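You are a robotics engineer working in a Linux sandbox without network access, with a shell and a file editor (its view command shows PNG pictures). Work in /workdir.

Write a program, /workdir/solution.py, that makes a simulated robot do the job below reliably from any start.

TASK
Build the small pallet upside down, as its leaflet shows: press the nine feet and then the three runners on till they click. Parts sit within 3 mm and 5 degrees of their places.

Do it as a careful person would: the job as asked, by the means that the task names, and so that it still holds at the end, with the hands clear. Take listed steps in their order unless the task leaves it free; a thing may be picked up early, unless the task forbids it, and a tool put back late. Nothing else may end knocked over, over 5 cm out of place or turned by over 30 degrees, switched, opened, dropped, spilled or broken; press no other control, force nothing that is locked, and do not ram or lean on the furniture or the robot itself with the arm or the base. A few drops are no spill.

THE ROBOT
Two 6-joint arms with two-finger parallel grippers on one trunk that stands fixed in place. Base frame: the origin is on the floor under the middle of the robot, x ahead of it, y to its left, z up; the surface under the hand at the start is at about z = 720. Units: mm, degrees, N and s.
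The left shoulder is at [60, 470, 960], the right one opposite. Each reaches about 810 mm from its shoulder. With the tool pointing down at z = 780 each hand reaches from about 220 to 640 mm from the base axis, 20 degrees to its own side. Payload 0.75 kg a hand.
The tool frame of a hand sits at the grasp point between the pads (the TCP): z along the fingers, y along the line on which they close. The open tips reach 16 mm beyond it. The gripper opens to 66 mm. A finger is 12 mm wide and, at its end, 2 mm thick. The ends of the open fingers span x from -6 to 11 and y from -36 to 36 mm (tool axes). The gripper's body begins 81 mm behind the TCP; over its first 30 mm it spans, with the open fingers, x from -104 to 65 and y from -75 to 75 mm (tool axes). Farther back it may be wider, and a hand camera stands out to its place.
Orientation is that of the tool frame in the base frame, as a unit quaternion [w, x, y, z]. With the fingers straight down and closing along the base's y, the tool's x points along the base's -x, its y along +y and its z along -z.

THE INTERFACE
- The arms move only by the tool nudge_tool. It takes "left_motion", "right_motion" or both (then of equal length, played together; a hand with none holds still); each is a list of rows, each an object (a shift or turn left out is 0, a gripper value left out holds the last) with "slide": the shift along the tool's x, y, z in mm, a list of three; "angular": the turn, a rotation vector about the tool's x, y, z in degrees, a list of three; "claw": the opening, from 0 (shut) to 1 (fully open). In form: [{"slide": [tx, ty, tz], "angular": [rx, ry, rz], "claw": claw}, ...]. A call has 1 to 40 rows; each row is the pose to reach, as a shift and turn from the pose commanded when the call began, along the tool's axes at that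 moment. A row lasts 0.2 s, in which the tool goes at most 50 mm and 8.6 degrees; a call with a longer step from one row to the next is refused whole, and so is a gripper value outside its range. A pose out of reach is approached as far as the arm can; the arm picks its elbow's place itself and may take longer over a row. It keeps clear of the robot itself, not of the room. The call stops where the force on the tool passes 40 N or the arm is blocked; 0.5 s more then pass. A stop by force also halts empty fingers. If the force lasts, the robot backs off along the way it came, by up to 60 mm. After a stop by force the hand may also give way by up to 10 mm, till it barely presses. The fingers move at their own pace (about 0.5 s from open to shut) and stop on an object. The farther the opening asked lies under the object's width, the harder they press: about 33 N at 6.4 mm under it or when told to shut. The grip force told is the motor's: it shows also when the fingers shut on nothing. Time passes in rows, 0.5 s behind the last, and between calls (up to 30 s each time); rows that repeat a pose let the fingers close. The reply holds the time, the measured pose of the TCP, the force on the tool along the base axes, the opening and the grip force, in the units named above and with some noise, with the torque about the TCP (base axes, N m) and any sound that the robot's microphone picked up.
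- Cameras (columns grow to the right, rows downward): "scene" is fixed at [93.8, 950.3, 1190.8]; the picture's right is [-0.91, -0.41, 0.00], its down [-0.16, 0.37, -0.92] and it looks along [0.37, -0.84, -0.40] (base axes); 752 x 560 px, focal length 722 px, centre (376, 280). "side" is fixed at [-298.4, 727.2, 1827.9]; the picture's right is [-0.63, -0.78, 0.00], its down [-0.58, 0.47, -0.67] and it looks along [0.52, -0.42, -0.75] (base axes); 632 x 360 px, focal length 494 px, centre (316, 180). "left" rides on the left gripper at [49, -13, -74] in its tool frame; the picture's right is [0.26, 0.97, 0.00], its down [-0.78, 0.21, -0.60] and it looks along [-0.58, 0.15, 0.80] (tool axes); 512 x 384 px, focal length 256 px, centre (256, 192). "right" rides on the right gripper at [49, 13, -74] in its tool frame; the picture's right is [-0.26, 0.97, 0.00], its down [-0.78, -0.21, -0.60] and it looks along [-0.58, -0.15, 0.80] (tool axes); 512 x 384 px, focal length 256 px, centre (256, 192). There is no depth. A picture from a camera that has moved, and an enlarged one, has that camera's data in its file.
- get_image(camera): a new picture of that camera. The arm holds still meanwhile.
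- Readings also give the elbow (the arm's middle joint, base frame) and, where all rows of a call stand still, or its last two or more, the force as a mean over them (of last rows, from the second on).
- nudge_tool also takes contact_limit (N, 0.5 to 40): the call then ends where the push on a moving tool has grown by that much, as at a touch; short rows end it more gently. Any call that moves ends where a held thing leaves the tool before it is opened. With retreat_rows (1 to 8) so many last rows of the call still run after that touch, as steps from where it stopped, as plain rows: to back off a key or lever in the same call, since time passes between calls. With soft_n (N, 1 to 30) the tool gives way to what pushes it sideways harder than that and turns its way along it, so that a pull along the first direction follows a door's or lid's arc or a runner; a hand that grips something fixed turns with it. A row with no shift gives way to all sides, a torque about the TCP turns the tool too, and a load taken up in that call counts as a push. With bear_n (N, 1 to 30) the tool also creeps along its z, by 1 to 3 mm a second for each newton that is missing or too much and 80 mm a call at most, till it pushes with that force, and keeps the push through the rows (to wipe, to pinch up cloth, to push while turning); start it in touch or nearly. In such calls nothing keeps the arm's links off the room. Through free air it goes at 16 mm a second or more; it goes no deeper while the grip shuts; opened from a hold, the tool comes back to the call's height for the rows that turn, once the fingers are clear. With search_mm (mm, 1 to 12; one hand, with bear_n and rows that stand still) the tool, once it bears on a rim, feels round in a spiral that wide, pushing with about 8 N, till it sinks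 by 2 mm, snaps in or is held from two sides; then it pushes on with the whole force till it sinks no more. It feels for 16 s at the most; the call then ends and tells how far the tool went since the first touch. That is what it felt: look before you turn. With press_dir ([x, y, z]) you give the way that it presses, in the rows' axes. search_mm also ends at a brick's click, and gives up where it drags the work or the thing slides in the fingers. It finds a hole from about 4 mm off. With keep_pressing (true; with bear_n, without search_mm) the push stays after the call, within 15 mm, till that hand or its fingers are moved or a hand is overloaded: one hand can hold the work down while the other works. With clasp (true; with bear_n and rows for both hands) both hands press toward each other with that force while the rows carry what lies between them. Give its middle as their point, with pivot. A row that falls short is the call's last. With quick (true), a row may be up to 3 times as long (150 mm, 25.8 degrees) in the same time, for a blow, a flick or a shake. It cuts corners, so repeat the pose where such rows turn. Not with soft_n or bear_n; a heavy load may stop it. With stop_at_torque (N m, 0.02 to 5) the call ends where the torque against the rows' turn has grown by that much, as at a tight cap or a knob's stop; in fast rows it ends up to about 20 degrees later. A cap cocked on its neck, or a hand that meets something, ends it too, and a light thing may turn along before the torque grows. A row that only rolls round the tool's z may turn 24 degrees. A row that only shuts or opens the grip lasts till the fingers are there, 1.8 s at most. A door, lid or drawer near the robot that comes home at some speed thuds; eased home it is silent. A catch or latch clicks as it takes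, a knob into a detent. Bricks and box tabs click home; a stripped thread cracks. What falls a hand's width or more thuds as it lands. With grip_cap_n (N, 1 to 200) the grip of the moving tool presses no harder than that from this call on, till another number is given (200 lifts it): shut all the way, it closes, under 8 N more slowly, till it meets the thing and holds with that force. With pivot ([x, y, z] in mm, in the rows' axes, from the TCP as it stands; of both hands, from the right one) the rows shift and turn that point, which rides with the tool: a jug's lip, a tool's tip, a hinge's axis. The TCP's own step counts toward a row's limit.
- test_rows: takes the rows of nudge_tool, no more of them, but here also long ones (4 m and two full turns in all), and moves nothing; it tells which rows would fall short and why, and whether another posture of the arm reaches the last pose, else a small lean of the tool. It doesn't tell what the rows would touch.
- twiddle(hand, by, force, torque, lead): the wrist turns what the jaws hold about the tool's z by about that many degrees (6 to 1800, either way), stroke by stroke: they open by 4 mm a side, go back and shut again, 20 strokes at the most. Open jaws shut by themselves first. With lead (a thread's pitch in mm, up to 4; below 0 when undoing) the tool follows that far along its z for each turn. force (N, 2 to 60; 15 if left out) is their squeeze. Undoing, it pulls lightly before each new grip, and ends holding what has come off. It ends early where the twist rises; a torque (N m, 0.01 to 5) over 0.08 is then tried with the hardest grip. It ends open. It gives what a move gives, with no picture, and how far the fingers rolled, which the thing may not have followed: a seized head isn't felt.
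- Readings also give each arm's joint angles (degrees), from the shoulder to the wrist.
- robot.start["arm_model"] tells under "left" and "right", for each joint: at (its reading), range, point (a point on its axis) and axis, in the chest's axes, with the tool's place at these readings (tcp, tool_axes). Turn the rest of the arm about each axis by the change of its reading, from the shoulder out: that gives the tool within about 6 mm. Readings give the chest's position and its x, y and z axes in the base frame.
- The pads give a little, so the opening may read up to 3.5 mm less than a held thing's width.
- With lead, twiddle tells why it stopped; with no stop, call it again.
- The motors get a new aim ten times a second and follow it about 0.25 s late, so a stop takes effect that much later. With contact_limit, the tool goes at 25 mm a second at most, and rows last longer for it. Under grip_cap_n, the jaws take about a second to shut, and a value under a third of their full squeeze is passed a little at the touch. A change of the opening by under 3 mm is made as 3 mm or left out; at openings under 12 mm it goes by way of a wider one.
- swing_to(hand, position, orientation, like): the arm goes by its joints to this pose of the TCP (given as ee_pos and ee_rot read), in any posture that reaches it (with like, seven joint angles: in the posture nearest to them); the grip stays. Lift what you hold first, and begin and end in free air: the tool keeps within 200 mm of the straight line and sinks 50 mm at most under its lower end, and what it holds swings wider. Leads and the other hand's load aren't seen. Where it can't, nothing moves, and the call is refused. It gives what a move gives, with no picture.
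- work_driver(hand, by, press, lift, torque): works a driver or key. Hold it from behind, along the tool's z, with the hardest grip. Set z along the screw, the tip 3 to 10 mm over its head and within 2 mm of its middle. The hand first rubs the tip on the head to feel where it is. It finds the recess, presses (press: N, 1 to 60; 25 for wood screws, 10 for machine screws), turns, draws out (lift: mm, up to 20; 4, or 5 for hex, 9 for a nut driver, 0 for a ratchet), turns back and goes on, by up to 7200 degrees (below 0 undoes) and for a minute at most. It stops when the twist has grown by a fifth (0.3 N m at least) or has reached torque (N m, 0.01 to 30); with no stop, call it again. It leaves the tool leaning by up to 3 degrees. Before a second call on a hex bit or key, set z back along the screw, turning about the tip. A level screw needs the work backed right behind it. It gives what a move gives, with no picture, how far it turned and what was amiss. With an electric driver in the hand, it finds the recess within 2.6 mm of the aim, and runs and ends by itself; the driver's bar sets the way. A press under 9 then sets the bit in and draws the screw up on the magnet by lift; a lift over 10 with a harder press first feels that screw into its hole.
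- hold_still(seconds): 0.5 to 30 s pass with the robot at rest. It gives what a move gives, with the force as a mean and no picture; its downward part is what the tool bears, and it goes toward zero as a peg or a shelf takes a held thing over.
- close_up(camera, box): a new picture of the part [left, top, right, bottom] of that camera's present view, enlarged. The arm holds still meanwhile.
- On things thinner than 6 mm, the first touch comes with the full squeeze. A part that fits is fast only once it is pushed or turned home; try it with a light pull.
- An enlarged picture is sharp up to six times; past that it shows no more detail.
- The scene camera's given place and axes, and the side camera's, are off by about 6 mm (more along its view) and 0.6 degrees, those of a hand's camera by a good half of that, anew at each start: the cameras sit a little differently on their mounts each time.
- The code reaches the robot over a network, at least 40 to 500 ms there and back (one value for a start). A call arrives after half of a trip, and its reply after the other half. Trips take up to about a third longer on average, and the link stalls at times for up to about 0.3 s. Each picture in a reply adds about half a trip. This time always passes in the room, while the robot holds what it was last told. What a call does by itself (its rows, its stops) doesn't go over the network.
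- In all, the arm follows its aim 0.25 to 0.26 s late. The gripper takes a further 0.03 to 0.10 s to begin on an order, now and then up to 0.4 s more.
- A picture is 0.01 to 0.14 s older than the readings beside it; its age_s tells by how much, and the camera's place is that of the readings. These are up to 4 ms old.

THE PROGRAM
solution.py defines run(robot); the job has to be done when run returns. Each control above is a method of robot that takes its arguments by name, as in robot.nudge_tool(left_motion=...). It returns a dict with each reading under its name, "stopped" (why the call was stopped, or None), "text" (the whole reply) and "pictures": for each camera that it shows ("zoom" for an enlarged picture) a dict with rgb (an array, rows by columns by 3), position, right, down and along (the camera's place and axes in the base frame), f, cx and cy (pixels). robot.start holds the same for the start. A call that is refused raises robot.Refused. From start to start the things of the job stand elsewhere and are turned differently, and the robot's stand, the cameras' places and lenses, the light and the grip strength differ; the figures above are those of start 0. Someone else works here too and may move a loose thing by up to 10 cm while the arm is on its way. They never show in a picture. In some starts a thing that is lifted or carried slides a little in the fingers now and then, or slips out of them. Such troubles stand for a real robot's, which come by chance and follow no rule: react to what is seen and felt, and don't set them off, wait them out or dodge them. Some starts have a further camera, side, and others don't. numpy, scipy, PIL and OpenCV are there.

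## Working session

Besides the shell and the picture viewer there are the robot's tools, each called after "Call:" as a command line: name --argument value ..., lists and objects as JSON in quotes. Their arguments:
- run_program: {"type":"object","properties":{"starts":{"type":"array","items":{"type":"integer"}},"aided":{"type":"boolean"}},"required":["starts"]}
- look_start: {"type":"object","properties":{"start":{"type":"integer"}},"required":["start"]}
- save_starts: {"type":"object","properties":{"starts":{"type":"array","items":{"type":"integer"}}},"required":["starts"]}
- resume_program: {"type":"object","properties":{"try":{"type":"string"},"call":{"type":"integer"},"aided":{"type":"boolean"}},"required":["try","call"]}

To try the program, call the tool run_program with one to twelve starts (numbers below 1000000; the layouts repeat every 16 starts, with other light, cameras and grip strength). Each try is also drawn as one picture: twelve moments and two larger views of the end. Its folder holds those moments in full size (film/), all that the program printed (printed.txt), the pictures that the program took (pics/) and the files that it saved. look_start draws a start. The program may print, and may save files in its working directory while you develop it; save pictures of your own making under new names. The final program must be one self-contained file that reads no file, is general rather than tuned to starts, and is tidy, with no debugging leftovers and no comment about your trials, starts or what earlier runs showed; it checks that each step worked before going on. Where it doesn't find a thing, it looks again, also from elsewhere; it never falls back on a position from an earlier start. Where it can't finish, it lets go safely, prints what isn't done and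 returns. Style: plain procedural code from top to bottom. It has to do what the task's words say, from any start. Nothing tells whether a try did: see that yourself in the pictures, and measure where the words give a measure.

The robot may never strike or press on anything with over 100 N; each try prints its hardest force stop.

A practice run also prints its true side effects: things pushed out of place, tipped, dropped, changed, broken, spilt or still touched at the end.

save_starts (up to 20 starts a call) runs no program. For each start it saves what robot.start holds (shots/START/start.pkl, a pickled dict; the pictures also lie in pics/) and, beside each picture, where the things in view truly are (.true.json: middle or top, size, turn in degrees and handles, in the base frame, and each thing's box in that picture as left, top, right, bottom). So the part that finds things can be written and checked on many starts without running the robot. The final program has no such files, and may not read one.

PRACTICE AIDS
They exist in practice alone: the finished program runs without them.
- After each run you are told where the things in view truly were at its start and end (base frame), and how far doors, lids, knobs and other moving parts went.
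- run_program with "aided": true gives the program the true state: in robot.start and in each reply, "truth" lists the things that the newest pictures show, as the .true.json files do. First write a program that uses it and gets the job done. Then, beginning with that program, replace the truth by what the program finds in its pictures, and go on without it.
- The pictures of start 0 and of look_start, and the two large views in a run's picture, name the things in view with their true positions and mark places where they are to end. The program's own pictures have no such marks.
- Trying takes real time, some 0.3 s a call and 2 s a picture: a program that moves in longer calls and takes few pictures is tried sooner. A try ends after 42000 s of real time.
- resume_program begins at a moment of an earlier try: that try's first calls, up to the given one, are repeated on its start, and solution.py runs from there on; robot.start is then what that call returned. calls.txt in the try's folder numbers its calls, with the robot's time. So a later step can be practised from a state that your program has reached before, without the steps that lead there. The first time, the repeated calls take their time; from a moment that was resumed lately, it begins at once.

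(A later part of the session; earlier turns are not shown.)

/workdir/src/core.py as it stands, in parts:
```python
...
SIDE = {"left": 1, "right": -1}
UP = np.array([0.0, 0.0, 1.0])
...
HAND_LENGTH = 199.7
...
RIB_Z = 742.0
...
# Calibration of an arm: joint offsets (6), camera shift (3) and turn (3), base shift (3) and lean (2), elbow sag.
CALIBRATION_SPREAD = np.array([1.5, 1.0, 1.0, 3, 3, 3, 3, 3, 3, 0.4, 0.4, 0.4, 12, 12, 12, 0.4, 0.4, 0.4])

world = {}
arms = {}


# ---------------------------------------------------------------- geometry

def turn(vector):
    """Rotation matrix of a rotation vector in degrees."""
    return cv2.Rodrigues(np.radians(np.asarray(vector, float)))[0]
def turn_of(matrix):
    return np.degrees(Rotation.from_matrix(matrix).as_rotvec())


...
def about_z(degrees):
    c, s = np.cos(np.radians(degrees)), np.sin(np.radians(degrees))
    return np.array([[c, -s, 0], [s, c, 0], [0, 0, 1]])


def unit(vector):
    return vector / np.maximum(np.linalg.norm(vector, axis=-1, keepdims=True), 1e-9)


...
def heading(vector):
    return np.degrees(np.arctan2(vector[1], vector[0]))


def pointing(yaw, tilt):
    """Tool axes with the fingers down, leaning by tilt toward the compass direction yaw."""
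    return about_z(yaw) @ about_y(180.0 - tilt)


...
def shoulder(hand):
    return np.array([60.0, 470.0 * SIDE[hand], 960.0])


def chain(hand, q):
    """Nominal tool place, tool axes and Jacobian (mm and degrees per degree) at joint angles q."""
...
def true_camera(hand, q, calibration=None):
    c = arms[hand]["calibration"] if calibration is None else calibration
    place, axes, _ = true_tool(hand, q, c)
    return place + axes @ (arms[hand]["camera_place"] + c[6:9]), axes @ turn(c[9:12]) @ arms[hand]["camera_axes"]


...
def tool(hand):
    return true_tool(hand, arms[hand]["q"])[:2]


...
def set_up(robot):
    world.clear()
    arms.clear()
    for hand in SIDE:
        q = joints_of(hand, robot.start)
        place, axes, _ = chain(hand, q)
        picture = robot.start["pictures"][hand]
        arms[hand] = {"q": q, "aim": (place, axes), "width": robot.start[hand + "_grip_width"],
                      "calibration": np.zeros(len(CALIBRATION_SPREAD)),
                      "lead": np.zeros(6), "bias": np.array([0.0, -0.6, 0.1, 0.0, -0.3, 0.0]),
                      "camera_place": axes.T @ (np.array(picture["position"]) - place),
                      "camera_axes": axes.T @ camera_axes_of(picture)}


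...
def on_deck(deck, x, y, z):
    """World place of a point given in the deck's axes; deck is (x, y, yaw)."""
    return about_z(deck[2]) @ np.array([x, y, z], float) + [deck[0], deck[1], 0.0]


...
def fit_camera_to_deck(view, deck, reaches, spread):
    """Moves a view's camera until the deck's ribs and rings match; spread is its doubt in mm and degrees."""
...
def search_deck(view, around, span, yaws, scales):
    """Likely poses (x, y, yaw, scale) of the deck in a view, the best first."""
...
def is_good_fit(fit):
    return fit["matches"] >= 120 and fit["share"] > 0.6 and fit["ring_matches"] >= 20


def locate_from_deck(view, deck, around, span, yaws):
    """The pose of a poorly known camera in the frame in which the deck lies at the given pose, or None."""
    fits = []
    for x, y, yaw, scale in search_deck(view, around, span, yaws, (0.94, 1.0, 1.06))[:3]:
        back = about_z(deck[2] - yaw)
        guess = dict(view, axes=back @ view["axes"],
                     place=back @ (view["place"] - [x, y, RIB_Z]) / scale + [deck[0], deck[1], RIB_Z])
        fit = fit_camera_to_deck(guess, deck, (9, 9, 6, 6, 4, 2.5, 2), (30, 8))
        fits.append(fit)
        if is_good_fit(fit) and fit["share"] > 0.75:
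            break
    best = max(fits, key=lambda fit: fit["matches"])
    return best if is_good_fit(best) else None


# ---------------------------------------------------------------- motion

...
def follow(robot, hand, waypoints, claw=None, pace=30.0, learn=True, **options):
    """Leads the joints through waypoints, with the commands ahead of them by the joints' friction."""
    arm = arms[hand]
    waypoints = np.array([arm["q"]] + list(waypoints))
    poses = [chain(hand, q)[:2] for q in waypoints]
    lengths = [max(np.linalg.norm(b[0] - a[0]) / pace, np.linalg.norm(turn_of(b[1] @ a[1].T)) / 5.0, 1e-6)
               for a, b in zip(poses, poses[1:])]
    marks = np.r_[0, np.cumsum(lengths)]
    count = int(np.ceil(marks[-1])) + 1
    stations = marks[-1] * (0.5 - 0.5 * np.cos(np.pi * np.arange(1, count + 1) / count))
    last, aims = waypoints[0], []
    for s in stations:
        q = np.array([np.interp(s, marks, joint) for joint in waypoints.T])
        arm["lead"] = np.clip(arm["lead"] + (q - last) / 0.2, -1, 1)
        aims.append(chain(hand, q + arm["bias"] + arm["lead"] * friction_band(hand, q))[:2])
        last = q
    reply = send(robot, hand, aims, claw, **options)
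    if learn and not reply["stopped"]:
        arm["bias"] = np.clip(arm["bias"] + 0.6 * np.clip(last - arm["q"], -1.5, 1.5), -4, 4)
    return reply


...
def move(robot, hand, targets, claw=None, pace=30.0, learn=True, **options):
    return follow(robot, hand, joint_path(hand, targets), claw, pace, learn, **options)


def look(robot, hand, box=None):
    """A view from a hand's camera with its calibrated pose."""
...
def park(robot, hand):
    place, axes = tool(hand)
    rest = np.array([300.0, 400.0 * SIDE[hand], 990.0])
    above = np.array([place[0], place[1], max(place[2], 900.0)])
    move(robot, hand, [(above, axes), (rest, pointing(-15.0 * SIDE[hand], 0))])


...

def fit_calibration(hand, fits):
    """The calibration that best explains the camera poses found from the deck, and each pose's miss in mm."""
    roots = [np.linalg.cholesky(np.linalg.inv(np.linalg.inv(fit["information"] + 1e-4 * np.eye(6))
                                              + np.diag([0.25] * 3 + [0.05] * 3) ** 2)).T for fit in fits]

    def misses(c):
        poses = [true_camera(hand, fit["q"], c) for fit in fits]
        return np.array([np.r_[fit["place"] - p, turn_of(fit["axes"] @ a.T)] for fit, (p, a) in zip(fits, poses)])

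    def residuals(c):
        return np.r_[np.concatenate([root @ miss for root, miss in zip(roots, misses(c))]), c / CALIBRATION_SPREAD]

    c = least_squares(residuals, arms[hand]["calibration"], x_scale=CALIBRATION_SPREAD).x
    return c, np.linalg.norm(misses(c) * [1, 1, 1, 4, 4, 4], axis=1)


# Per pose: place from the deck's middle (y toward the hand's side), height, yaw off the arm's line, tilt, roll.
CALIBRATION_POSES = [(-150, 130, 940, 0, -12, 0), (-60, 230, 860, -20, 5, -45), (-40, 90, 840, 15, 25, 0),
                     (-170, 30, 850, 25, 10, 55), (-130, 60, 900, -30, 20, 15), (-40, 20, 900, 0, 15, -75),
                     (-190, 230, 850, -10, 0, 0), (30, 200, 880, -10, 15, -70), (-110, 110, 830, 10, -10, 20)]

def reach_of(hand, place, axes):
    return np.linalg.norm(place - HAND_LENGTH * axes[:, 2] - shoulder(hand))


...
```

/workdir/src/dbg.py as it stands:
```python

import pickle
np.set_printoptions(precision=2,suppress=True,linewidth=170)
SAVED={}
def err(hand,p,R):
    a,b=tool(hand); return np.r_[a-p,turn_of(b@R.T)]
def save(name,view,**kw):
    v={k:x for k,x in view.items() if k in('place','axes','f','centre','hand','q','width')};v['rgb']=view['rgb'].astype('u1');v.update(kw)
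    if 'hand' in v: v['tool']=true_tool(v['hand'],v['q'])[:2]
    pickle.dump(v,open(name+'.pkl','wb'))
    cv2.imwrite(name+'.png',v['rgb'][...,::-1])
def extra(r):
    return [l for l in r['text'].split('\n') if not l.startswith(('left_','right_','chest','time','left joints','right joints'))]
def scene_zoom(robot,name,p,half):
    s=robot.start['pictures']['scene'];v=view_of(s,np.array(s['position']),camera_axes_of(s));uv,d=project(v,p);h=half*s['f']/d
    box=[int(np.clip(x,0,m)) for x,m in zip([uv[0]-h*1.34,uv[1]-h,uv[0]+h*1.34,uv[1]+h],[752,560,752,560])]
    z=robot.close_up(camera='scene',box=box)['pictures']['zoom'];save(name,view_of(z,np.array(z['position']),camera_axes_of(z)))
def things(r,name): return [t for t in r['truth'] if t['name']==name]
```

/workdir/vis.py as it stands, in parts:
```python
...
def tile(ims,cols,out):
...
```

```bash
cd /workdir && cut -c1-150 runs/009_start2/printed.txt
```

```text
left [-1.43 -0.11  0.42  3.47  0.51 -1.95  2.43  2.89 -0.83  0.33 -0.26 -0.02 -0.41  1.04  0.58 -0.12 -0.12 -0.24] [0.61 0.32 0.46 0.85 0.35 1.42 0.46
SOCKET 118.4 0 deck [420.  74.  -1.]
  approach [ 2.05 -3.56  4.31 -0.09 -0.98 -0.7 ]
  shut [ 2.24 -0.65  2.31 -0.11 -0.7  -0.1 ] 43.7
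  approach [-0.33  1.5  -3.92  0.24  0.18  0.19]
  in [ 0.47 -0.57  1.83 -0.   -0.13 -0.28]
 model 150 227 1.2
    8 drift [ 0.6   0.28 -0.75] F [-7.27  0.45 17.3 ] D [2.06 1.02 0.14] [('left_mean force', array([-9.45,  0.03, 17.53]))]
   >> ['heard: snap']
    15 drift [ 0.61  0.17 -1.51] F [ 3.52  0.46 20.4 ] D [2.94 1.64 0.47] [('left_mean force', array([ 3.99,  0.49, 20.28]))]
    22 drift [ 0.67  0.22 -1.5 ] F [ 1.36  0.09 26.3 ] D [3.89 2.27 0.71] [('left_mean force', array([-0.07,  0.55, 25.72]))]
    29 drift [ 0.6   0.32 -1.66] F [12.43  0.85 32.5 ] D [4.85 2.82 1.03] [('left_mean force', array([13.74,  0.13, 33.27]))]
    relax [ 0.7   0.2  -1.43] [-16.23   0.28   2.8 ]
 model 60 227 1.2
    8 drift [ 0.35  0.18 -0.08] F [-9.59 -0.83 16.7 ] D [ 1.96  1.5  -0.28] [('left_mean force', array([-10.34,   0.24,  16.98]))]
    15 drift [ 0.29  0.17 -0.13] F [11.25 -1.17 23.2 ] D [2.91 2.11 0.29] [('left_mean force', array([ 9.8 , -0.55, 22.39]))]
    22 drift [ 0.3   0.19 -0.13] F [17.98 -0.65 27.4 ] D [3.87 2.74 0.86] [('left_mean force', array([18.72, -0.47, 27.57]))]
   >> ['stops so far: 1, the hardest at 40 N', 'stopped in row 3 (left hand): the force on the tool passed its limit at 40 N (the readings are from af
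    29 drift [ 0.22  0.08 -0.  ] F [-4.83 -0.76  2.9 ] D [4.87 3.27 1.49] [('left_mean force', array([22.1 , -0.15, 30.62]))]
   >> ['stops so far: 1, the hardest at 40 N']
    relax [0.26 0.01 0.  ] [-3.85 -0.21  1.5 ]
 model 150 227 0
   >> ['stops so far: 1, the hardest at 40 N']
    8 drift [-0.14  0.09 -0.06] F [12.48 -0.93  9.9 ] D [1.2  0.44 0.57] [('left_mean force', array([11.43, -0.3 ,  8.82]))]
time: 65.6
left_ee_pos: [538.7, 60.9, 781.2]
left_ee_rot: [0.207, 0.353, 0.91, -0.057]
left_wrist_force: [9.0, -8.7, 9.9]
left_mean force: [8.6, -7.54, 8.82]
left_wrist_torque: [0.47, -0.03, 0.1]
left_grip_width: 43.7
left_finger_force: 33.1
left_joint angles: [41.1, 53.2, 0.0, 62.5, -2.9, 39.7, 0.5]
left_elbow: [267.9, 288.9, 1091.9]
right_ee_pos: [297.5, -402.0, 991.1]
right_ee_rot: [0.009, -0.131, 0.991, 0.008]
right_wrist_force: [1.6, 0.7, 2.1]
right_mean force: [2.31, 0.81, 1.54]
right_wrist_torque: [-0.07, 0.18, 0.02]
right_grip_width: 66.0
right_finger_force: 0.2
right_joint angles: [15.3, -20.3, 0.0, 124.1, 0.8, 75.1, 0.0]
right_elbow: [12.9, -482.9, 1262.0]
left joints allow a turn about the tool's z of: [170.0, -170.0]
chest position: [-0.2, 0.0, 960.0]
chest axes: [[1.0, 0.0, 0.0002], [0.0, 1.0, 0.0], [-0.0002, 0.0, 1.0]]
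stops so far: 1, the hardest at 40 N
   >> ['stops so far: 1, the hardest at 40 N']
    15 drift [-0.13  0.14 -0.06] F [14.08 -0.51 14.9 ] D [2.23 0.85 1.08] [('left_mean force', array([11.4 ,  0.21, 13.75]))]
   >> ['stops so far: 1, the hardest at 40 N']
    22 drift [-0.13  0.13 -0.05] F [11.27  0.53 18.8 ] D [3.19 1.48 1.3 ] [('left_mean force', array([ 8.56,  0.51, 18.5 ]))]
   >> ['stops so far: 1, the hardest at 40 N']
    29 drift [-0.71 -0.18 -0.3 ] F [ 8.12  1.81 24.5 ] D [4.11 2.19 1.23] [('left_mean force', array([ 7.85,  1.45, 24.22]))]
   >> ['stops so far: 1, the hardest at 40 N']
    relax [-0.76 -0.24 -0.22] [-1.47  0.21  0.5 ]
 model 1000 300 1.2
   >> ['stops so far: 1, the hardest at 40 N']
    8 drift [ 0.13  0.13 -0.18] F [ 0.03  0.28 14.7 ] D [2.3  0.44 0.24] [('left_mean force', array([ 1.36,  0.39, 15.06]))]
   >> ['stops so far: 1, the hardest at 40 N']
    15 drift [ 0.07  0.13 -0.2 ] F [ 4.07  1.83 22.9 ] D [3.44 0.44 0.88] [('left_mean force', array([ 5.64,  1.24, 21.54]))]
   >> ['stops so far: 1, the hardest at 40 N']
    22 drift [ 0.12  0.17 -0.2 ] F [-11.09   2.22  23.8 ] D [4.32 1.09 0.7 ] [('left_mean force', array([-11.35,   1.27,  23.63]))]
   >> ['stops so far: 1, the hardest at 40 N']
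    29 drift [ 0.31  0.19 -0.23] F [-13.46   1.16  33.  ] D [5.22 1.66 0.66] [('left_mean force', array([-13.31,   1.31,  31.73]))]
   >> ['stops so far: 1, the hardest at 40 N']
    relax [0.32 0.03 0.06] [-13.34   0.87   0.1 ]
 model 37 227 1.2
   >> ['stops so far: 1, the hardest at 40 N']
    8 drift [ 0.28  0.04 -0.16] F [-8.09  0.03 14.3 ] D [2.09 1.15 0.58] [('left_mean force', array([-7.62,  0.85, 14.1 ]))]
   >> ['stops so far: 1, the hardest at 40 N']
    15 drift [ 0.03 -0.01 -0.08] F [21.09  0.77 17.2 ] D [3.09 1.7  1.47] [('left_mean force', array([18.64,  0.83, 17.67]))]
   >> ['stops so far: 1, the hardest at 40 N']
    22 drift [-1.98 -0.08 -0.23] F [ 2.28  1.64 22.5 ] D [4.03 2.54 1.39] [('left_mean force', array([ 3.67,  1.15, 23.37]))]
   >> ['stops so far: 2, the hardest at 40 N', 'stopped in row 3 (left hand): the force on the tool passed its limit at 40 N (the readings are from af
    29 drift [-3.46 -0.19 -0.42] F [-6.17  0.07  0.2 ] D [5.19 2.77 2.31] [('left_mean force', array([26.24,  1.  , 29.87]))]
   >> ['stops so far: 2, the hardest at 40 N']
    relax [-3.52 -0.18 -0.44] [-6.21  0.43  0.6 ]
   >> ['stops so far: 2, the hardest at 40 N']
   >> ['stops so far: 2, the hardest at 40 N']
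SOCKET 0 168.0 deck [416.  76.  -1.]
   >> ['stops so far: 2, the hardest at 40 N']
   >> ['stops so far: 2, the hardest at 40 N']
   >> ['stops so far: 2, the hardest at 40 N']
  approach [ 0.61 -1.63  1.06 -0.49 -0.28  0.11]
   >> ['stops so far: 2, the hardest at 40 N']
  shut [ 0.5  -1.81  0.72 -0.45 -0.23 -0.21] 44.4
   >> ['stops so far: 2, the hardest at 40 N']
   >> ['stops so far: 2, the hardest at 40 N']
   >> ['stops so far: 2, the hardest at 40 N']
  approach [ 0.36  0.42  1.44  0.26 -0.1  -0.08]
   >> ['stops so far: 2, the hardest at 40 N']
  in [ 0.95 -0.48  2.04  0.02 -0.15  0.08]
 model 150 227 1.2
   >> ['stops so far: 2, the hardest at 40 N']
    8 drift [ 0.24 -0.02 -1.12] F [-1.3   1.31 13.  ] D [1.78 0.47 0.36] [('left_mean force', array([-0.4 ,  0.72, 12.73]))]
   >> ['heard: snap', 'stops so far: 2, the hardest at 40 N']
    15 drift [-0.02  0.46 -2.17] F [ 4.56  1.57 17.2 ] D [2.37 0.69 0.86] [('left_mean force', array([ 4.53,  1.6 , 17.67]))]
   >> ['stops so far: 2, the hardest at 40 N']
    22 drift [ 0.04  0.53 -2.37] F [ 8.04  1.87 28.2 ] D [3.02 1.03 1.17] [('left_mean force', array([ 7.98,  1.47, 26.58]))]
   >> ['stops so far: 2, the hardest at 40 N']
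    29 drift [ 0.01  0.67 -2.37] F [10.15  0.96 30.3 ] D [3.68 1.45 1.26] [('left_mean force', array([ 8.58,  0.97, 30.51]))]
   >> ['stops so far: 2, the hardest at 40 N']
    relax [ 0.05  0.72 -2.15] [ 2.26 -0.59  7.3 ]
 model 60 227 1.2
   >> ['stops so far: 2, the hardest at 40 N']
    8 drift [-0.09 -0.08 -0.04] F [ 0.21  0.6  14.8 ] D [1.96 0.44 0.33] [('left_mean force', array([ 0.68,  0.3 , 14.64]))]
   >> ['stops so far: 2, the hardest at 40 N']
    15 drift [ 0.01 -0.03 -0.15] F [ 4.07  0.67 25.1 ] D [2.6  0.84 0.67] [('left_mean force', array([ 4.65,  1.04, 23.9 ]))]
   >> ['stops so far: 2, the hardest at 40 N']
    22 drift [-0.09 -0.07 -0.17] F [ 9.8   0.38 28.4 ] D [3.28 1.2  1.02] [('left_mean force', array([ 9.18,  0.78, 28.34]))]
   >> ['stops so far: 2, the hardest at 40 N']
    29 drift [-0.03 -0.01 -0.37] F [11.64  0.47 33.3 ] D [3.92 1.55 1.43] [('left_mean force', array([10.81,  1.05, 32.2 ]))]
   >> ['stops so far: 2, the hardest at 40 N']
    relax [-0.29  0.04 -0.03] [ 6.19 -0.83  0.9 ]
 model 150 227 0
   >> ['stops so far: 2, the hardest at 40 N']
    8 drift [-0.08  0.01 -0.04] F [ 7.88 -1.07  6.5 ] D [0.78 0.37 0.3 ] [('left_mean force', array([ 7.32, -1.16,  6.99]))]
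   >> ['stops so far: 2, the hardest at 40 N']
    15 drift [-0.17 -0.05 -0.03] F [ 6.87 -0.4   8.6 ] D [1.53 0.55 0.8 ] [('left_mean force', array([ 7.72, -0.54,  9.18]))]
   >> ['stops so far: 2, the hardest at 40 N']
    22 drift [-0.14 -0.01 -0.07] F [10.15  0.96 16.3 ] D [2.22 0.87 1.1 ] [('left_mean force', array([10.61,  0.4 , 16.79]))]
   >> ['stops so far: 2, the hardest at 40 N']
    29 drift [-0.18  0.01 -0.17] F [10.77  1.11 22.5 ] D [2.88 1.23 1.31] [('left_mean force', array([10.59,  0.86, 21.37]))]
   >> ['stops so far: 2, the hardest at 40 N']
    relax [ 0.44  0.29 -0.05] [-0.91 -0.81  7.2 ]
 model 1000 300 1.2
   >> ['stops so far: 2, the hardest at 40 N']
    8 drift [ 0.09  0.02 -0.06] F [-5.48 -0.5  20.4 ] D [1.95 0.31 0.16] [('left_mean force', array([-4.53,  0.28, 19.65]))]
   >> ['stops so far: 2, the hardest at 40 N']
    15 drift [ 0.1   0.02 -0.18] F [-3.15  1.44 28.  ] D [2.6  0.6  0.25] [('left_mean force', array([-2.69,  1.19, 27.14]))]
   >> ['stops so far: 2, the hardest at 40 N']
    22 drift [ 0.05  0.07 -0.18] F [-0.84  0.77 30.7 ] D [3.28 0.84 0.39] [('left_mean force', array([-0.97,  1.  , 30.42]))]
   >> ['stops so far: 2, the hardest at 40 N']
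    29 drift [ 0.1   0.03 -0.26] F [-3.05  1.27 35.8 ] D [3.91 1.17 0.41] [('left_mean force', array([-2.  ,  1.24, 35.56]))]
   >> ['stops so far: 2, the hardest at 40 N']
    relax [-0.24 -0.12  0.05] [ 6.07 -0.07  2.9 ]
 model 37 227 1.2
   >> ['stops so far: 2, the hardest at 40 N']
    8 drift [-0.    0.14 -0.11] F [ 0.81  0.39 14.3 ] D [1.96 0.39 0.71] [('left_mean force', array([ 2.39, -0.15, 13.39]))]
   >> ['stops so far: 2, the hardest at 40 N']
    15 drift [-0.06  0.09 -0.18] F [ 6.78 -0.81 19.1 ] D [2.61 0.8  1.19] [('left_mean force', array([ 6.5 , -0.8 , 18.25]))]
   >> ['stops so far: 2, the hardest at 40 N']
    22 drift [-0.18  0.01 -0.16] F [ 5.72  0.29 19.6 ] D [3.25 1.26 1.56] [('left_mean force', array([ 7.13, -0.39, 21.46]))]
   >> ['stops so far: 2, the hardest at 40 N']
    29 drift [-0.26 -0.02 -0.18] F [17.08  0.83 27.6 ] D [3.91 1.67 2.03] [('left_mean force', array([16.21,  0.87, 27.21]))]
   >> ['stops so far: 2, the hardest at 40 N']
    relax [-0.06 -0.01  0.01] [-4.35  1.28  2.  ]
   >> ['stops so far: 2, the hardest at 40 N']
   >> ['stops so far: 2, the hardest at 40 N']
SOCKET -118.4 168.0 deck [417.  76.  -1.]
   >> ['stops so far: 2, the hardest at 40 N']
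   >> ['stops so far: 2, the hardest at 40 N']
   >> ['stops so far: 2, the hardest at 40 N']
  approach [-1.14 -2.28  0.94 -0.6   0.09  0.09]
   >> ['stops so far: 2, the hardest at 40 N']
  shut [-1.06 -2.38  0.58 -0.46 -0.11  0.06] 44.4
   >> ['stops so far: 2, the hardest at 40 N']
   >> ['stops so far: 2, the hardest at 40 N']
   >> ['stops so far: 2, the hardest at 40 N']
  approach [ 1.36  0.99  0.22  0.46 -0.35 -0.11]
   >> ['stops so far: 2, the hardest at 40 N']
  in [ 1.23 -0.7   3.77  0.02 -0.56  0.02]
 model 150 227 1.2
   >> ['stops so far: 2, the hardest at 40 N']
    8 drift [ 0.21 -0.44 -0.38] F [-3.69 -0.29 14.6 ] D [1.77 0.21 0.62] [('left_mean force', array([-3.12,  0.61, 14.91]))]
   >> ['heard: snap', 'stops so far: 2, the hardest at 40 N']
    15 drift [ 0.13 -0.4  -1.21] F [ 0.07 -0.07 18.3 ] D [2.14 0.51 0.94] [('left_mean force', array([ 1.5 ,  0.79, 19.15]))]
   >> ['stops so far: 2, the hardest at 40 N']
    22 drift [ 0.1  -0.53 -1.23] F [ 3.03  1.58 24.3 ] D [2.64 0.85 1.04] [('left_mean force', array([ 2.8 ,  0.62, 23.9 ]))]
   >> ['stops so far: 3, the hardest at 43 N', 'stopped in row 4 (left hand): the force on the tool passed its limit at 43 N (the readings are from af
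    29 drift [ 0.16 -0.21 -1.26] F [-3.15 -1.01  6.2 ] D [3.17 1.12 1.34] [('left_mean force', array([ 3.41, -0.15, 34.15]))]
   >> ['stops so far: 3, the hardest at 43 N']
    relax [ 0.12 -0.3  -1.19] [-0.93 -0.18  3.3 ]
 model 60 227 1.2
   >> ['stops so far: 3, the hardest at 43 N']
    8 drift [ 0.07 -0.07 -0.09] F [-3.93 -0.91 17.9 ] D [1.75 0.43 0.26] [('left_mean force', array([-2.02,  0.06, 19.1 ]))]
   >> ['stops so far: 3, the hardest at 43 N']
    15 drift [ 0.05 -0.05 -0.16] F [ 0.98 -0.32 25.8 ] D [2.26 0.72 0.66] [('left_mean force', array([ 2.05,  0.06, 27.24]))]
   >> ['stops so far: 3, the hardest at 43 N']
    22 drift [ 0.03 -0.12 -0.17] F [ 4.47  0.33 28.2 ] D [2.77 1.07 0.91] [('left_mean force', array([ 3.02, -0.11, 27.56]))]
   >> ['stops so far: 3, the hardest at 43 N']
    29 drift [-0.11 -0.11 -0.19] F [ 2.51 -1.09 26.7 ] D [3.24 1.49 0.98] [('left_mean force', array([ 3.39, -0.82, 25.91]))]
   >> ['stops so far: 3, the hardest at 43 N']
    relax [ 0.06  0.11 -0.09] [ 1.39 -0.76  6.5 ]
 model 150 227 0
   >> ['stops so far: 3, the hardest at 43 N']
    8 drift [ 0.02  0.01 -0.11] F [ 1.45 -0.83 11.4 ] D [0.57 0.37 0.2 ] [('left_mean force', array([ 1.64, -0.99,  8.39]))]
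   >> ['stops so far: 3, the hardest at 43 N']
    15 drift [-0.02 -0.1  -0.1 ] F [ 3.54  0.15 15.3 ] D [1.08 0.71 0.31] [('left_mean force', array([ 3.  , -0.19, 14.33]))]
   >> ['stops so far: 3, the hardest at 43 N']
    22 drift [-0.17 -0.25 -0.16] F [ 7.14  1.71 14.5 ] D [1.6  0.99 0.5 ] [('left_mean force', array([ 7.32,  0.81, 16.  ]))]
   >> ['stops so far: 3, the hardest at 43 N']
    29 drift [-0.12 -0.08 -0.18] F [ 9.8   1.04 23.8 ] D [2.14 1.25 0.81] [('left_mean force', array([10.28,  0.91, 24.04]))]
   >> ['stops so far: 3, the hardest at 43 N']
    relax [-0.04  0.04 -0.13] [-1.77 -1.77  3.3 ]
 model 1000 300 1.2
   >> ['stops so far: 3, the hardest at 43 N']
    8 drift [-0.01 -0.04 -0.01] F [-2.23  0.79 17.7 ] D [1.77 0.31 0.01] [('left_mean force', array([-2.78, -0.4 , 16.73]))]
   >> ['stops so far: 3, the hardest at 43 N']
    15 drift [ 0.03  0.1  -0.08] F [-2.28 -2.25 26.3 ] D [2.28 0.53 0.13] [('left_mean force', array([-0.83, -1.47, 24.58]))]
   >> ['stops so far: 3, the hardest at 43 N']
    22 drift [ 0.04  0.08 -0.15] F [-5.81 -0.21 30.4 ] D [2.77 0.79 0.15] [('left_mean force', array([-4.44, -0.46, 31.1 ]))]
   >> ['stops so far: 4, the hardest at 43 N', 'stopped in row 4 (left hand): the force on the tool passed its limit at 40 N (the readings are from af
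    29 drift [ 0.01  0.01 -0.11] F [ 0.45 -1.08  6.2 ] D [3.3  1.01 0.25] [('left_mean force', array([-1.23, -0.65, 36.57]))]
   >> ['stops so far: 4, the hardest at 43 N']
    relax [-0.03  0.07 -0.04] [ 2.21 -1.36  2.8 ]
 model 37 227 1.2
   >> ['stops so far: 4, the hardest at 43 N']
    8 drift [ 0.01 -0.15 -0.01] F [-2.69 -0.04 14.6 ] D [1.76 0.43 0.44] [('left_mean force', array([-2.14, -0.14, 13.65]))]
   >> ['stops so far: 4, the hardest at 43 N']
    15 drift [-0.07 -0.19 -0.04] F [ 7.64 -0.01 20.1 ] D [2.27 0.78 0.85] [('left_mean force', array([ 7.14,  0.69, 20.02]))]
   >> ['stops so far: 4, the hardest at 43 N']
    22 drift [-0.33 -0.33 -0.06] F [ 8.17  0.75 19.5 ] D [2.77 1.14 1.18] [('left_mean force', array([ 8.11,  1.04, 21.05]))]
   >> ['stops so far: 4, the hardest at 43 N']
    29 drift [-0.76 -0.31 -0.09] F [10.07  0.47 24.9 ] D [3.29 1.48 1.49] [('left_mean force', array([10.19,  0.68, 25.97]))]
   >> ['stops so far: 4, the hardest at 43 N']
    relax [-0.62  0.    0.03] [ 4.85 -0.96  3.7 ]
   >> ['stops so far: 4, the hardest at 43 N']
   >> ['stops so far: 4, the hardest at 43 N']
```

```bash
cd /workdir && python3 - <<'E'
s=open('src/core.py').read()
a=s.index('def locate_from_deck');b=s.index('# ---------------------------------------------------------------- motion')
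s=s[:a]+'''def locate_from_deck(view, span, yaw_span):
    """The pose of a poorly known camera in the deck's own frame, or None."""
    fits, deck = [], world["deck"]
    yaws = deck[2] + np.arange(-yaw_span, yaw_span + 1, 2)
    for x, y, yaw, scale in search_deck(view, deck, span, yaws, (0.94, 1.0, 1.06))[:3]:
        back = about_z(-yaw)
        guess = dict(view, axes=back @ view["axes"], place=back @ (view["place"] - [x, y, RIB_Z]) / scale + RIB_Z * UP)
        fit = fit_camera_to_deck(guess, np.zeros(3), (9, 9, 6, 6, 4, 2.5, 2), (30, 8))
        fits.append(fit)
        if is_good_fit(fit) and fit["share"] > 0.75:
            break
    best = max(fits, key=lambda fit: fit["matches"])
    return best if is_good_fit(best) else None


'''+s[b:]
a=s.index('def fit_calibration');b=s.index('# Per pose: place')
s=s[:a]+'''def fit_calibration(hand, fits, deck_is_known):
    """Fits an arm's calibration, and the deck's pose if unknown, to camera poses; gives each pose's miss in mm."""
    roots = [np.linalg.cholesky(np.linalg.inv(np.linalg.inv(fit["information"] + 1e-4 * np.eye(6))
                                              + np.diag([0.25] * 3 + [0.05] * 3) ** 2)).T for fit in fits]
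    spread = np.r_[CALIBRATION_SPREAD, 200.0, 200.0, 20.0]
    if deck_is_known:
        spread[[0, 12, 13, 18, 19, 20]] = 3.0, 30.0, 30.0, 0.01, 0.01, 0.001

    def misses(c):
        deck = world["deck"] + c[18:]
        back = about_z(-deck[2])
        poses = [true_camera(hand, fit["q"], c) for fit in fits]
        return np.array([np.r_[fit["place"] - back @ (p - [deck[0], deck[1], 0.0]), turn_of(fit["axes"] @ a.T @ back.T)]
                         for fit, (p, a) in zip(fits, poses)])

    def residuals(c):
        return np.r_[np.concatenate([root @ miss for root, miss in zip(roots, misses(c))]), c / spread]

    c = least_squares(residuals, np.r_[arms[hand]["calibration"], 0.0, 0.0, 0.0], x_scale=spread).x
    lengths = np.linalg.norm(misses(c) * [1, 1, 1, 4, 4, 4], axis=1)
    arms[hand]["calibration"] = c[:18]
    world["deck"] = world["deck"] + c[18:]
    return lengths


'''+s[b:]
a=s.index('def reach_of')
s=s[:a]+'''def true_shoulder(hand):
    return shoulder(hand) + arms[hand]["calibration"][12:15]


def bearing(hand, place):
    """The compass direction in which a place lies from a hand's shoulder."""
    return heading(place - true_shoulder(hand))


def reach_of(hand, place, axes):
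    return np.linalg.norm(place - HAND_LENGTH * axes[:, 2] - true_shoulder(hand))


def within_reach(hand, place, axes, limit=580.0):
    """The place, drawn toward the shoulder if the wrist could not get there."""
    toward = unit((true_shoulder(hand) - place) * [1, 1, 0])
    return place + toward * max(0.0, reach_of(hand, place, axes) - limit)


def calibrate(robot, hand, deck_is_known):
    """Finds an arm's reading errors, and the deck, from several views of the deck."""
    side = SIDE[hand]
    for _ in range(3):
        fits = []
        arms[hand]["calibration"] = np.zeros(len(CALIBRATION_SPREAD))
        for dx, dy, z, yaw, tilt, roll in CALIBRATION_POSES:
            place = np.array([world["deck"][0] + dx, world["deck"][1] + side * dy, z if fits else 950.0])
            axes = pointing(bearing(hand, place) + side * yaw, tilt) @ about_z(-side * roll)
            move(robot, hand, [(within_reach(hand, place, axes), axes)])
            view = look(robot, hand)
            fit = locate_from_deck(view, 50, 6) if fits else locate_from_deck(view, 170, 16)
            if fit is None:
                continue
            fits.append(fit)
            misses = fit_calibration(hand, fits, deck_is_known)
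            if misses.max() > 6:
                break
        if len(fits) >= 7 and misses.max() < 3:
            return
    raise Trouble("the " + hand + " hand's camera doesn't find the deck")
'''
s=s.replace('3, 3, 3, 0.4, 0.4, 0.4, 12, 12, 12, 0.4','3, 3, 3, 0.4, 0.4, 0.4, 4, 4, 12, 0.4')
s=s.replace('''arms = {}

''','''arms = {}


class Trouble(Exception):
    """The job can't go on."""

''',1)
s=s.replace('''    arms.clear()
''','''    arms.clear()
    world["deck"] = np.array([450.0, 50.0, 0.0])
''')
s=s.replace('''        arm["bias"] = np.clip(arm["bias"] + 0.6 * np.clip(last - arm["q"], -1.5, 1.5), -4, 4)
''','''        jacobian = chain(hand, last)[2] * np.array([1, 1, 1, 3.0, 3.0, 3.0])[:, None]
        felt = jacobian.T @ jacobian
        miss = np.linalg.solve(felt + 0.3 * np.eye(6), felt @ (last - arm["q"]))
        arm["bias"] = np.clip(arm["bias"] + 0.6 * np.clip(miss, -1.5, 1.5), -4, 4)
''')
open('src/core.py','w').write(s)
d=open('src/dbg.py').read()
d=d.replace("'right joints'))]","'right joints','stops so far'))]")
open('src/dbg.py','w').write(d)
E
cat > src/exp5.py <<'E'

_fc=fit_calibration
def fit_calibration(h,fits,k):
    m=_fc(h,fits,k);print(h,len(fits),m.max().round(1),fits[-1]['matches'],world['deck']);return m
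def run(robot):
    set_up(robot)
    dk=things(robot.start,'pallet deck')[0];td=np.array(dk['centre'][:2]+[dk['yaw']+90])
    park(robot,'right');calibrate(robot,'left',False)
    deck=world['deck'];print('true',td,arms['left']['calibration'])
    def W(p): return on_deck(deck,*(about_z(-td[2])@(np.array(p)-[td[0],td[1],0])))
    h='left';V=[];seen={}
    def keep(name,h):
        r=robot.get_image(camera='scene')
        v=look(robot,h);v['rgb']=v['rgb'].astype('u1');v['name']=name;v['tool']=tool(h);v['truth']=[dict(t,w=W(t['centre'])) for t in r['truth']+robot.start['truth']];V.append(v)
    for k,(dx,dy,z,tilt) in enumerate(((-150,260,950,-15),(-150,420,950,-15),(-10,430,950,-12),(-10,250,950,-12),(110,220,940,5),(110,380,940,0))):
        p=on_deck(deck,dx,dy,z);R=pointing(bearing(h,p),tilt);move(robot,h,[(within_reach(h,p,R),R)]);keep(f'survey{k}',h)
    feet=sorted([W(t['centre']) for t in things(robot.start,'pallet foot') if t['tilt']==0],key=lambda c:c[0]+.1*c[1])
    for k,(i,tilt,up) in enumerate(((0,30,60),(3,15,60),(-1,10,60))):
        f=feet[i];R=pointing(bearing(h,f),tilt);g=np.r_[f[:2],770+up]
        move(robot,h,[(np.r_[tool(h)[0][:2],max(880,tool(h)[0][2])],tool(h)[1]),(g+[0,0,60],R),(g,R)]);keep(f'hover{k}',h)
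    park(robot,'left');calibrate(robot,'right',True);h='right';print(arms[h]['calibration'])
    for k,(dx,dy,z,tilt) in enumerate(((-90,-300,960,-15),(-60,-400,960,-15))):
        p=on_deck(deck,dx,dy,z);R=pointing(0,tilt);move(robot,h,[(within_reach(h,p,R),R)]);keep(f'runners{k}',h)
    pickle.dump(dict(V=V,deck=deck,arms=arms),open('data.pkl','wb'))
E
cat src/core.py src/dbg.py src/exp5.py > solution.py; python3 -c "import solution"
```

```text
(no output)
```

Call:
run_program --starts '[1,12]' --aided true

```text
start 1: the program ran to its end; ended at 143 s after 71 calls; force stops 0; side effects: none; picture: runs/010_start1/film.png
truly, at the start (base frame, mm): pallet deck middle [456.0, 75.0, 733.0], turned -92.0 degrees; pallet foot middle [274.0, 515.0, 743.0], turned -132.0 degrees; pallet foot middle [342.0, 420.0, 756.0], turned -90.0 degrees; pallet foot middle [342.0, 344.0, 756.0], turned -90.0 degrees; pallet foot middle [430.0, 496.0, 756.0], turned -90.0 degrees; pallet foot middle [430.0, 420.0, 756.0], turned -90.0 degrees; pallet foot middle [430.0, 344.0, 756.0], turned -90.0 degrees; pallet foot middle [518.0, 496.0, 756.0], turned -90.0 degrees; pallet foot middle [518.0, 420.0, 756.0], turned -90.0 degrees; pallet foot middle [606.0, 423.0, 743.0], turned 142.0 degrees; pallet runner middle [440.0, -197.0, 737.0], turned -91.0 degrees; pallet runner middle [438.0, -275.0, 737.0], turned -91.0 degrees; pallet runner middle [436.0, -353.0, 737.0], turned -91.0 degrees; foot tray middle [430.0, 420.0, 725.0], turned -90.0 degrees; runner tray middle [438.0, -275.0, 724.0], turned -91.0 degrees; pallet leaflet middle [735.0, 112.0, 853.0], turned -90.0 degrees
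truly, at the end (base frame, mm): pallet deck middle [456.0, 75.0, 733.0], turned -92.0 degrees; pallet foot middle [274.0, 515.0, 743.0], turned -132.0 degrees; pallet foot middle [342.0, 420.0, 756.0], turned -90.0 degrees; pallet foot middle [342.0, 344.0, 756.0], turned -90.0 degrees; pallet foot middle [430.0, 496.0, 756.0], turned -90.0 degrees; pallet foot middle [430.0, 420.0, 756.0], turned -90.0 degrees; pallet foot middle [430.0, 344.0, 756.0], turned -90.0 degrees; pallet foot middle [518.0, 496.0, 756.0], turned -90.0 degrees; pallet foot middle [518.0, 420.0, 756.0], turned -90.0 degrees; pallet foot middle [606.0, 423.0, 743.0], turned 142.0 degrees; pallet runner middle [440.0, -197.0, 737.0], turned -91.0 degrees; pallet runner middle [438.0, -275.0, 737.0], turned -91.0 degrees; pallet runner middle [436.0, -353.0, 737.0], turned -91.0 degrees; runner tray middle [438.0, -275.0, 724.0], turned -91.0 degrees; foot tray middle [430.0, 420.0, 725.0], turned -90.0 degrees; barcode reader clear key middle [316.0, 738.0, 763.0], slid to -0.0 (shut 0.0, open 2.0)
truly, parts that move: barcode reader clear key slides from 0 (shut) to 2 (open) mm: -0 at the start, -0 to -0 on the way, -0 at the end
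left 1 0.0 608 [449.39  73.16  -1.17]
left 2 0.4 631 [446.72  70.09  -2.47]
left 3 0.4 345 [449.17  71.31  -2.68]
left 4 0.6 429 [450.03  70.58  -2.67]
left 5 0.8 497 [448.82  71.65  -2.72]
left 6 1.1 426 [448.66  71.89  -2.71]
left 7 1.1 642 [448.3   72.18  -2.76]
left 8 1.1 632 [448.23  72.15  -2.77]
left 9 1.1 405 [448.19  72.17  -2.75]
true [456.  75.  -2.] [ 0.   -0.18 -0.05  1.17  1.96 -1.89  3.53  2.73 -3.79 -0.09  0.18 -0.02 -0.    0.   -0.2   0.07  0.18 -0.17]
right 1 0.0 639 [448.19  72.17  -2.75]
right 2 0.2 543 [448.19  72.17  -2.75]
right 3 1.0 409 [448.19  72.17  -2.75]
right 4 1.1 462 [448.19  72.17  -2.75]
right 5 1.1 455 [448.19  72.17  -2.75]
right 6 1.1 417 [448.19  72.17  -2.75]
right 7 1.2 614 [448.19  72.17  -2.75]
right 8 1.2 594 [448.19  72.17  -2.75]
right 9 1.2 427 [448.19  72.17  -2.75]
[-0.3  -0.09  0.59 -0.4   1.26  0.29  2.54 -1.74 -1.76  0.08  0.25  0.04 -5.03  0.15  1.17 -0.16 -0.13 -0.22]

start 12: the program ran to its end; ended at 98 s after 71 calls; force stops 0; side effects: none; picture: runs/010_start12/film.png
truly, at the start (base frame, mm): pallet deck middle [492.0, -32.0, 733.0], turned -90.0 degrees; pallet foot middle [392.0, 396.0, 756.0], turned -90.0 degrees; pallet foot middle [392.0, 320.0, 756.0], turned -90.0 degrees; pallet foot middle [392.0, 244.0, 756.0], turned -90.0 degrees; pallet foot middle [480.0, 396.0, 756.0], turned -90.0 degrees; pallet foot middle [480.0, 320.0, 756.0], turned -90.0 degrees; pallet foot middle [480.0, 244.0, 756.0], turned -90.0 degrees; pallet foot middle [568.0, 396.0, 756.0], turned -90.0 degrees; pallet foot middle [565.0, 334.0, 747.0], turned 131.0 degrees; pallet foot middle [698.0, 191.0, 743.0], turned 120.0 degrees; pallet runner middle [458.0, -303.0, 737.0], turned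 -90.0 degrees; pallet runner middle [458.0, -381.0, 737.0], turned -90.0 degrees; pallet runner middle [458.0, -459.0, 737.0], turned -90.0 degrees; foot tray middle [480.0, 320.0, 725.0], turned -90.0 degrees; runner tray middle [458.0, -381.0, 724.0], turned -90.0 degrees
truly, at the end (base frame, mm): pallet deck middle [492.0, -32.0, 733.0], turned -90.0 degrees; pallet foot middle [392.0, 396.0, 756.0], turned -90.0 degrees; pallet foot middle [392.0, 320.0, 756.0], turned -90.0 degrees; pallet foot middle [392.0, 244.0, 756.0], turned -90.0 degrees; pallet foot middle [480.0, 396.0, 756.0], turned -90.0 degrees; pallet foot middle [480.0, 320.0, 756.0], turned -90.0 degrees; pallet foot middle [480.0, 244.0, 756.0], turned -90.0 degrees; pallet foot middle [568.0, 396.0, 756.0], turned -90.0 degrees; pallet foot middle [565.0, 334.0, 747.0], turned 131.0 degrees; pallet foot middle [698.0, 191.0, 743.0], turned 120.0 degrees; pallet runner middle [458.0, -303.0, 737.0], turned -90.0 degrees; pallet runner middle [458.0, -381.0, 737.0], turned -90.0 degrees; pallet runner middle [458.0, -459.0, 737.0], turned -90.0 degrees; runner tray middle [458.0, -381.0, 724.0], turned -90.0 degrees; foot tray middle [480.0, 320.0, 725.0], turned -90.0 degrees; left full carton flap middle [584.0, -705.0, 1122.0], turned to 243.0 degrees (shut 0.0, open 190.0)
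truly, parts that move: left full carton flap turns from 0 (shut) to 190 (open) degrees: 243 at the start, 243 to 243 on the way, 243 at the end; barcode reader clear key slides from 0 (shut) to 2 (open) mm: -0 at the start, -0 to -0 on the way, -0 at the end
left 1 0.0 680 [500.06 -23.16   1.1 ]
left 2 0.4 629 [492.62 -26.7   -0.26]
left 3 0.4 361 [495.12 -26.02   0.58]
left 4 0.8 432 [496.18 -27.11   0.7 ]
left 5 0.8 484 [496.24 -27.15   0.65]
left 6 1.2 423 [495.87 -26.54   0.67]
left 7 1.3 652 [495.86 -26.55   0.65]
left 8 1.2 637 [495.76 -26.54   0.65]
left 9 1.2 406 [495.62 -26.45   0.65]
true [492. -32.   0.] [-0.    0.18  0.22 -1.56  0.31 -0.24  1.16 -2.54 -0.6   0.24  0.07  0.04  0.   -0.    0.05  0.27 -0.35 -0.18]
right 1 0.0 627 [495.62 -26.45   0.65]
right 2 0.2 659 [495.62 -26.45   0.65]
right 3 0.6 322 [495.62 -26.45   0.65]
right 4 0.9 428 [495.62 -26.45   0.65]
right 5 0.9 480 [495.62 -26.45   0.65]
right 6 0.9 403 [495.62 -26.45   0.65]
right 7 0.8 677 [495.62 -26.45   0.65]
right 8 0.9 642 [495.62 -26.45   0.65]
right 9 0.9 405 [495.62 -26.45   0.65]
[-0.16  0.14  0.31  2.07 -0.41  0.22 -4.74 -0.18  6.8   0.11  0.24 -0.01  5.77  0.25  0.75 -0.12 -0.31 -0.17]
```

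```bash
cd /workdir && cat > sv.py <<'E'
import pickle,sys,numpy as np
sys.path.insert(0,'src');from core import *
from vis import tile
D=pickle.load(open(sys.argv[1]+'/data.pkl','rb'))
tile([v['rgb'] for v in D['V'][:9]],3,'v/a.png')
E
python3 sv.py runs/010_start12
```

```text
(no output)
```

View /workdir/v/a.png

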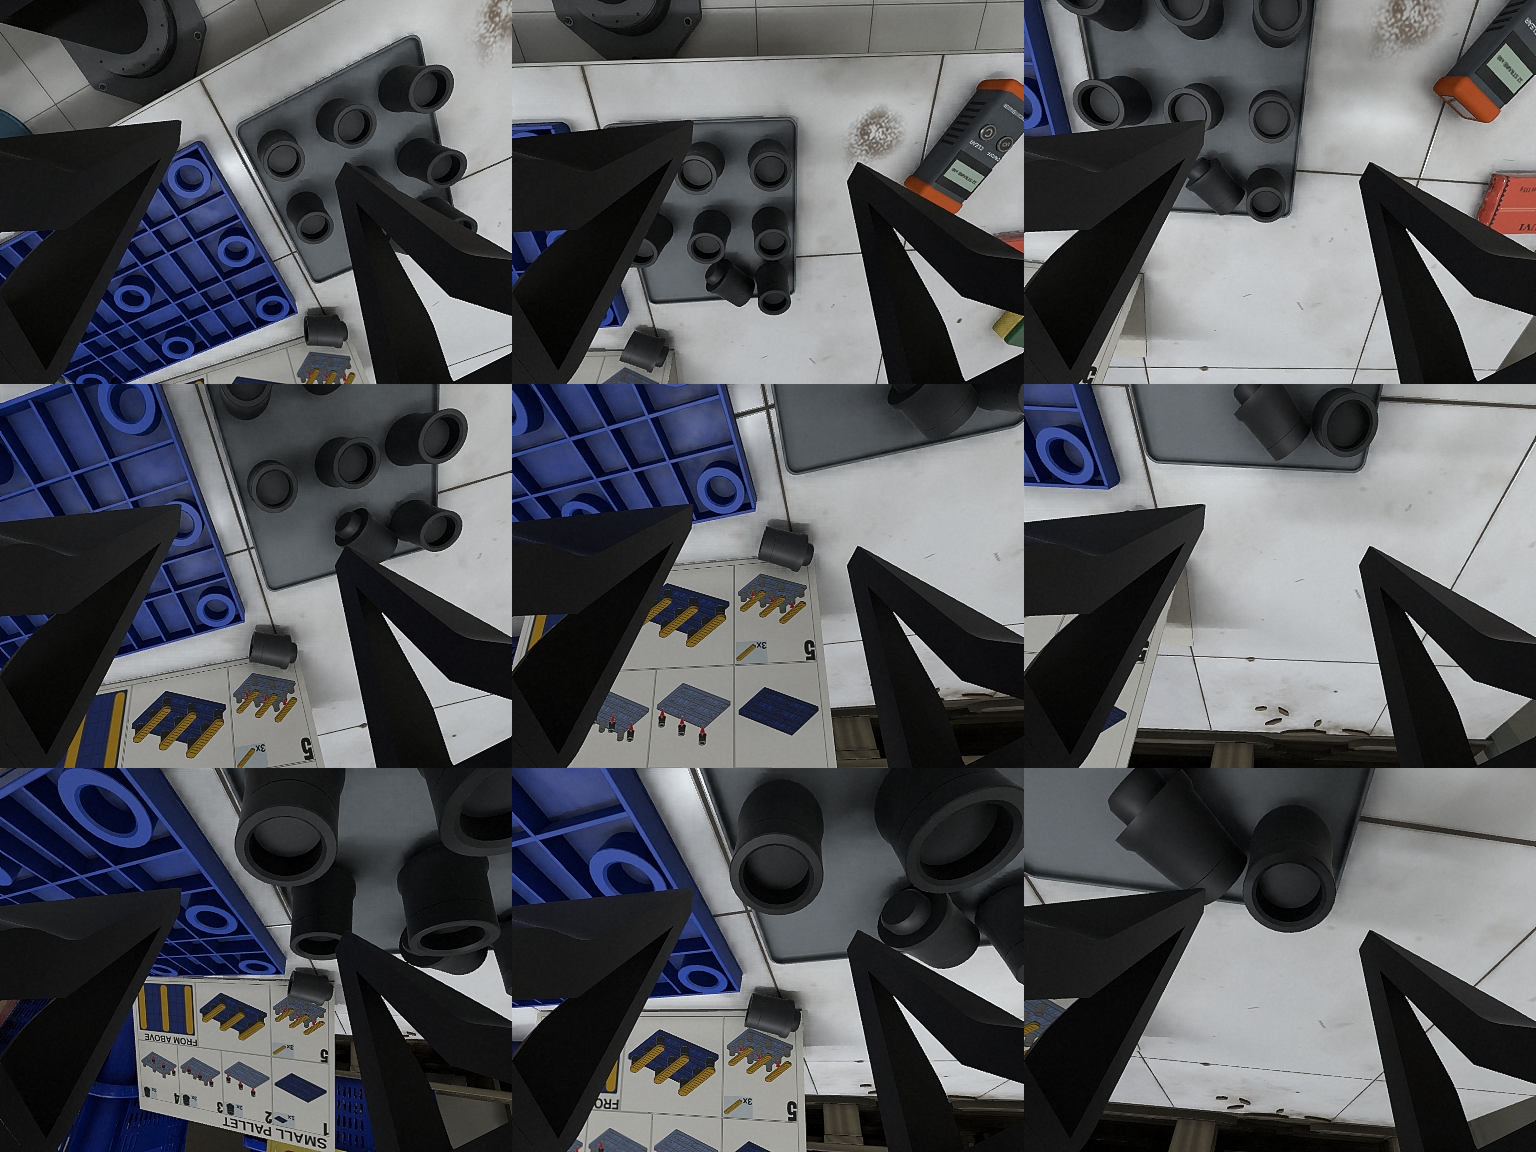

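```bash
cd /workdir && python3 - <<'E'
s=open('src/exp5.py').read()
s=s.replace("print(h,len(fits),m.max().round(1),fits[-1]['matches'],world['deck']);","len(fits)>8 and print(h,m.max().round(1));").replace(";print('true',td,arms['left']['calibration'])","").replace(";print(arms[h]['calibration'])","")
open('src/exp5.py','w').write(s)
E
cat src/core.py src/dbg.py src/exp5.py > solution.py; python3 -c "import solution"
```

```text
(no output)
```

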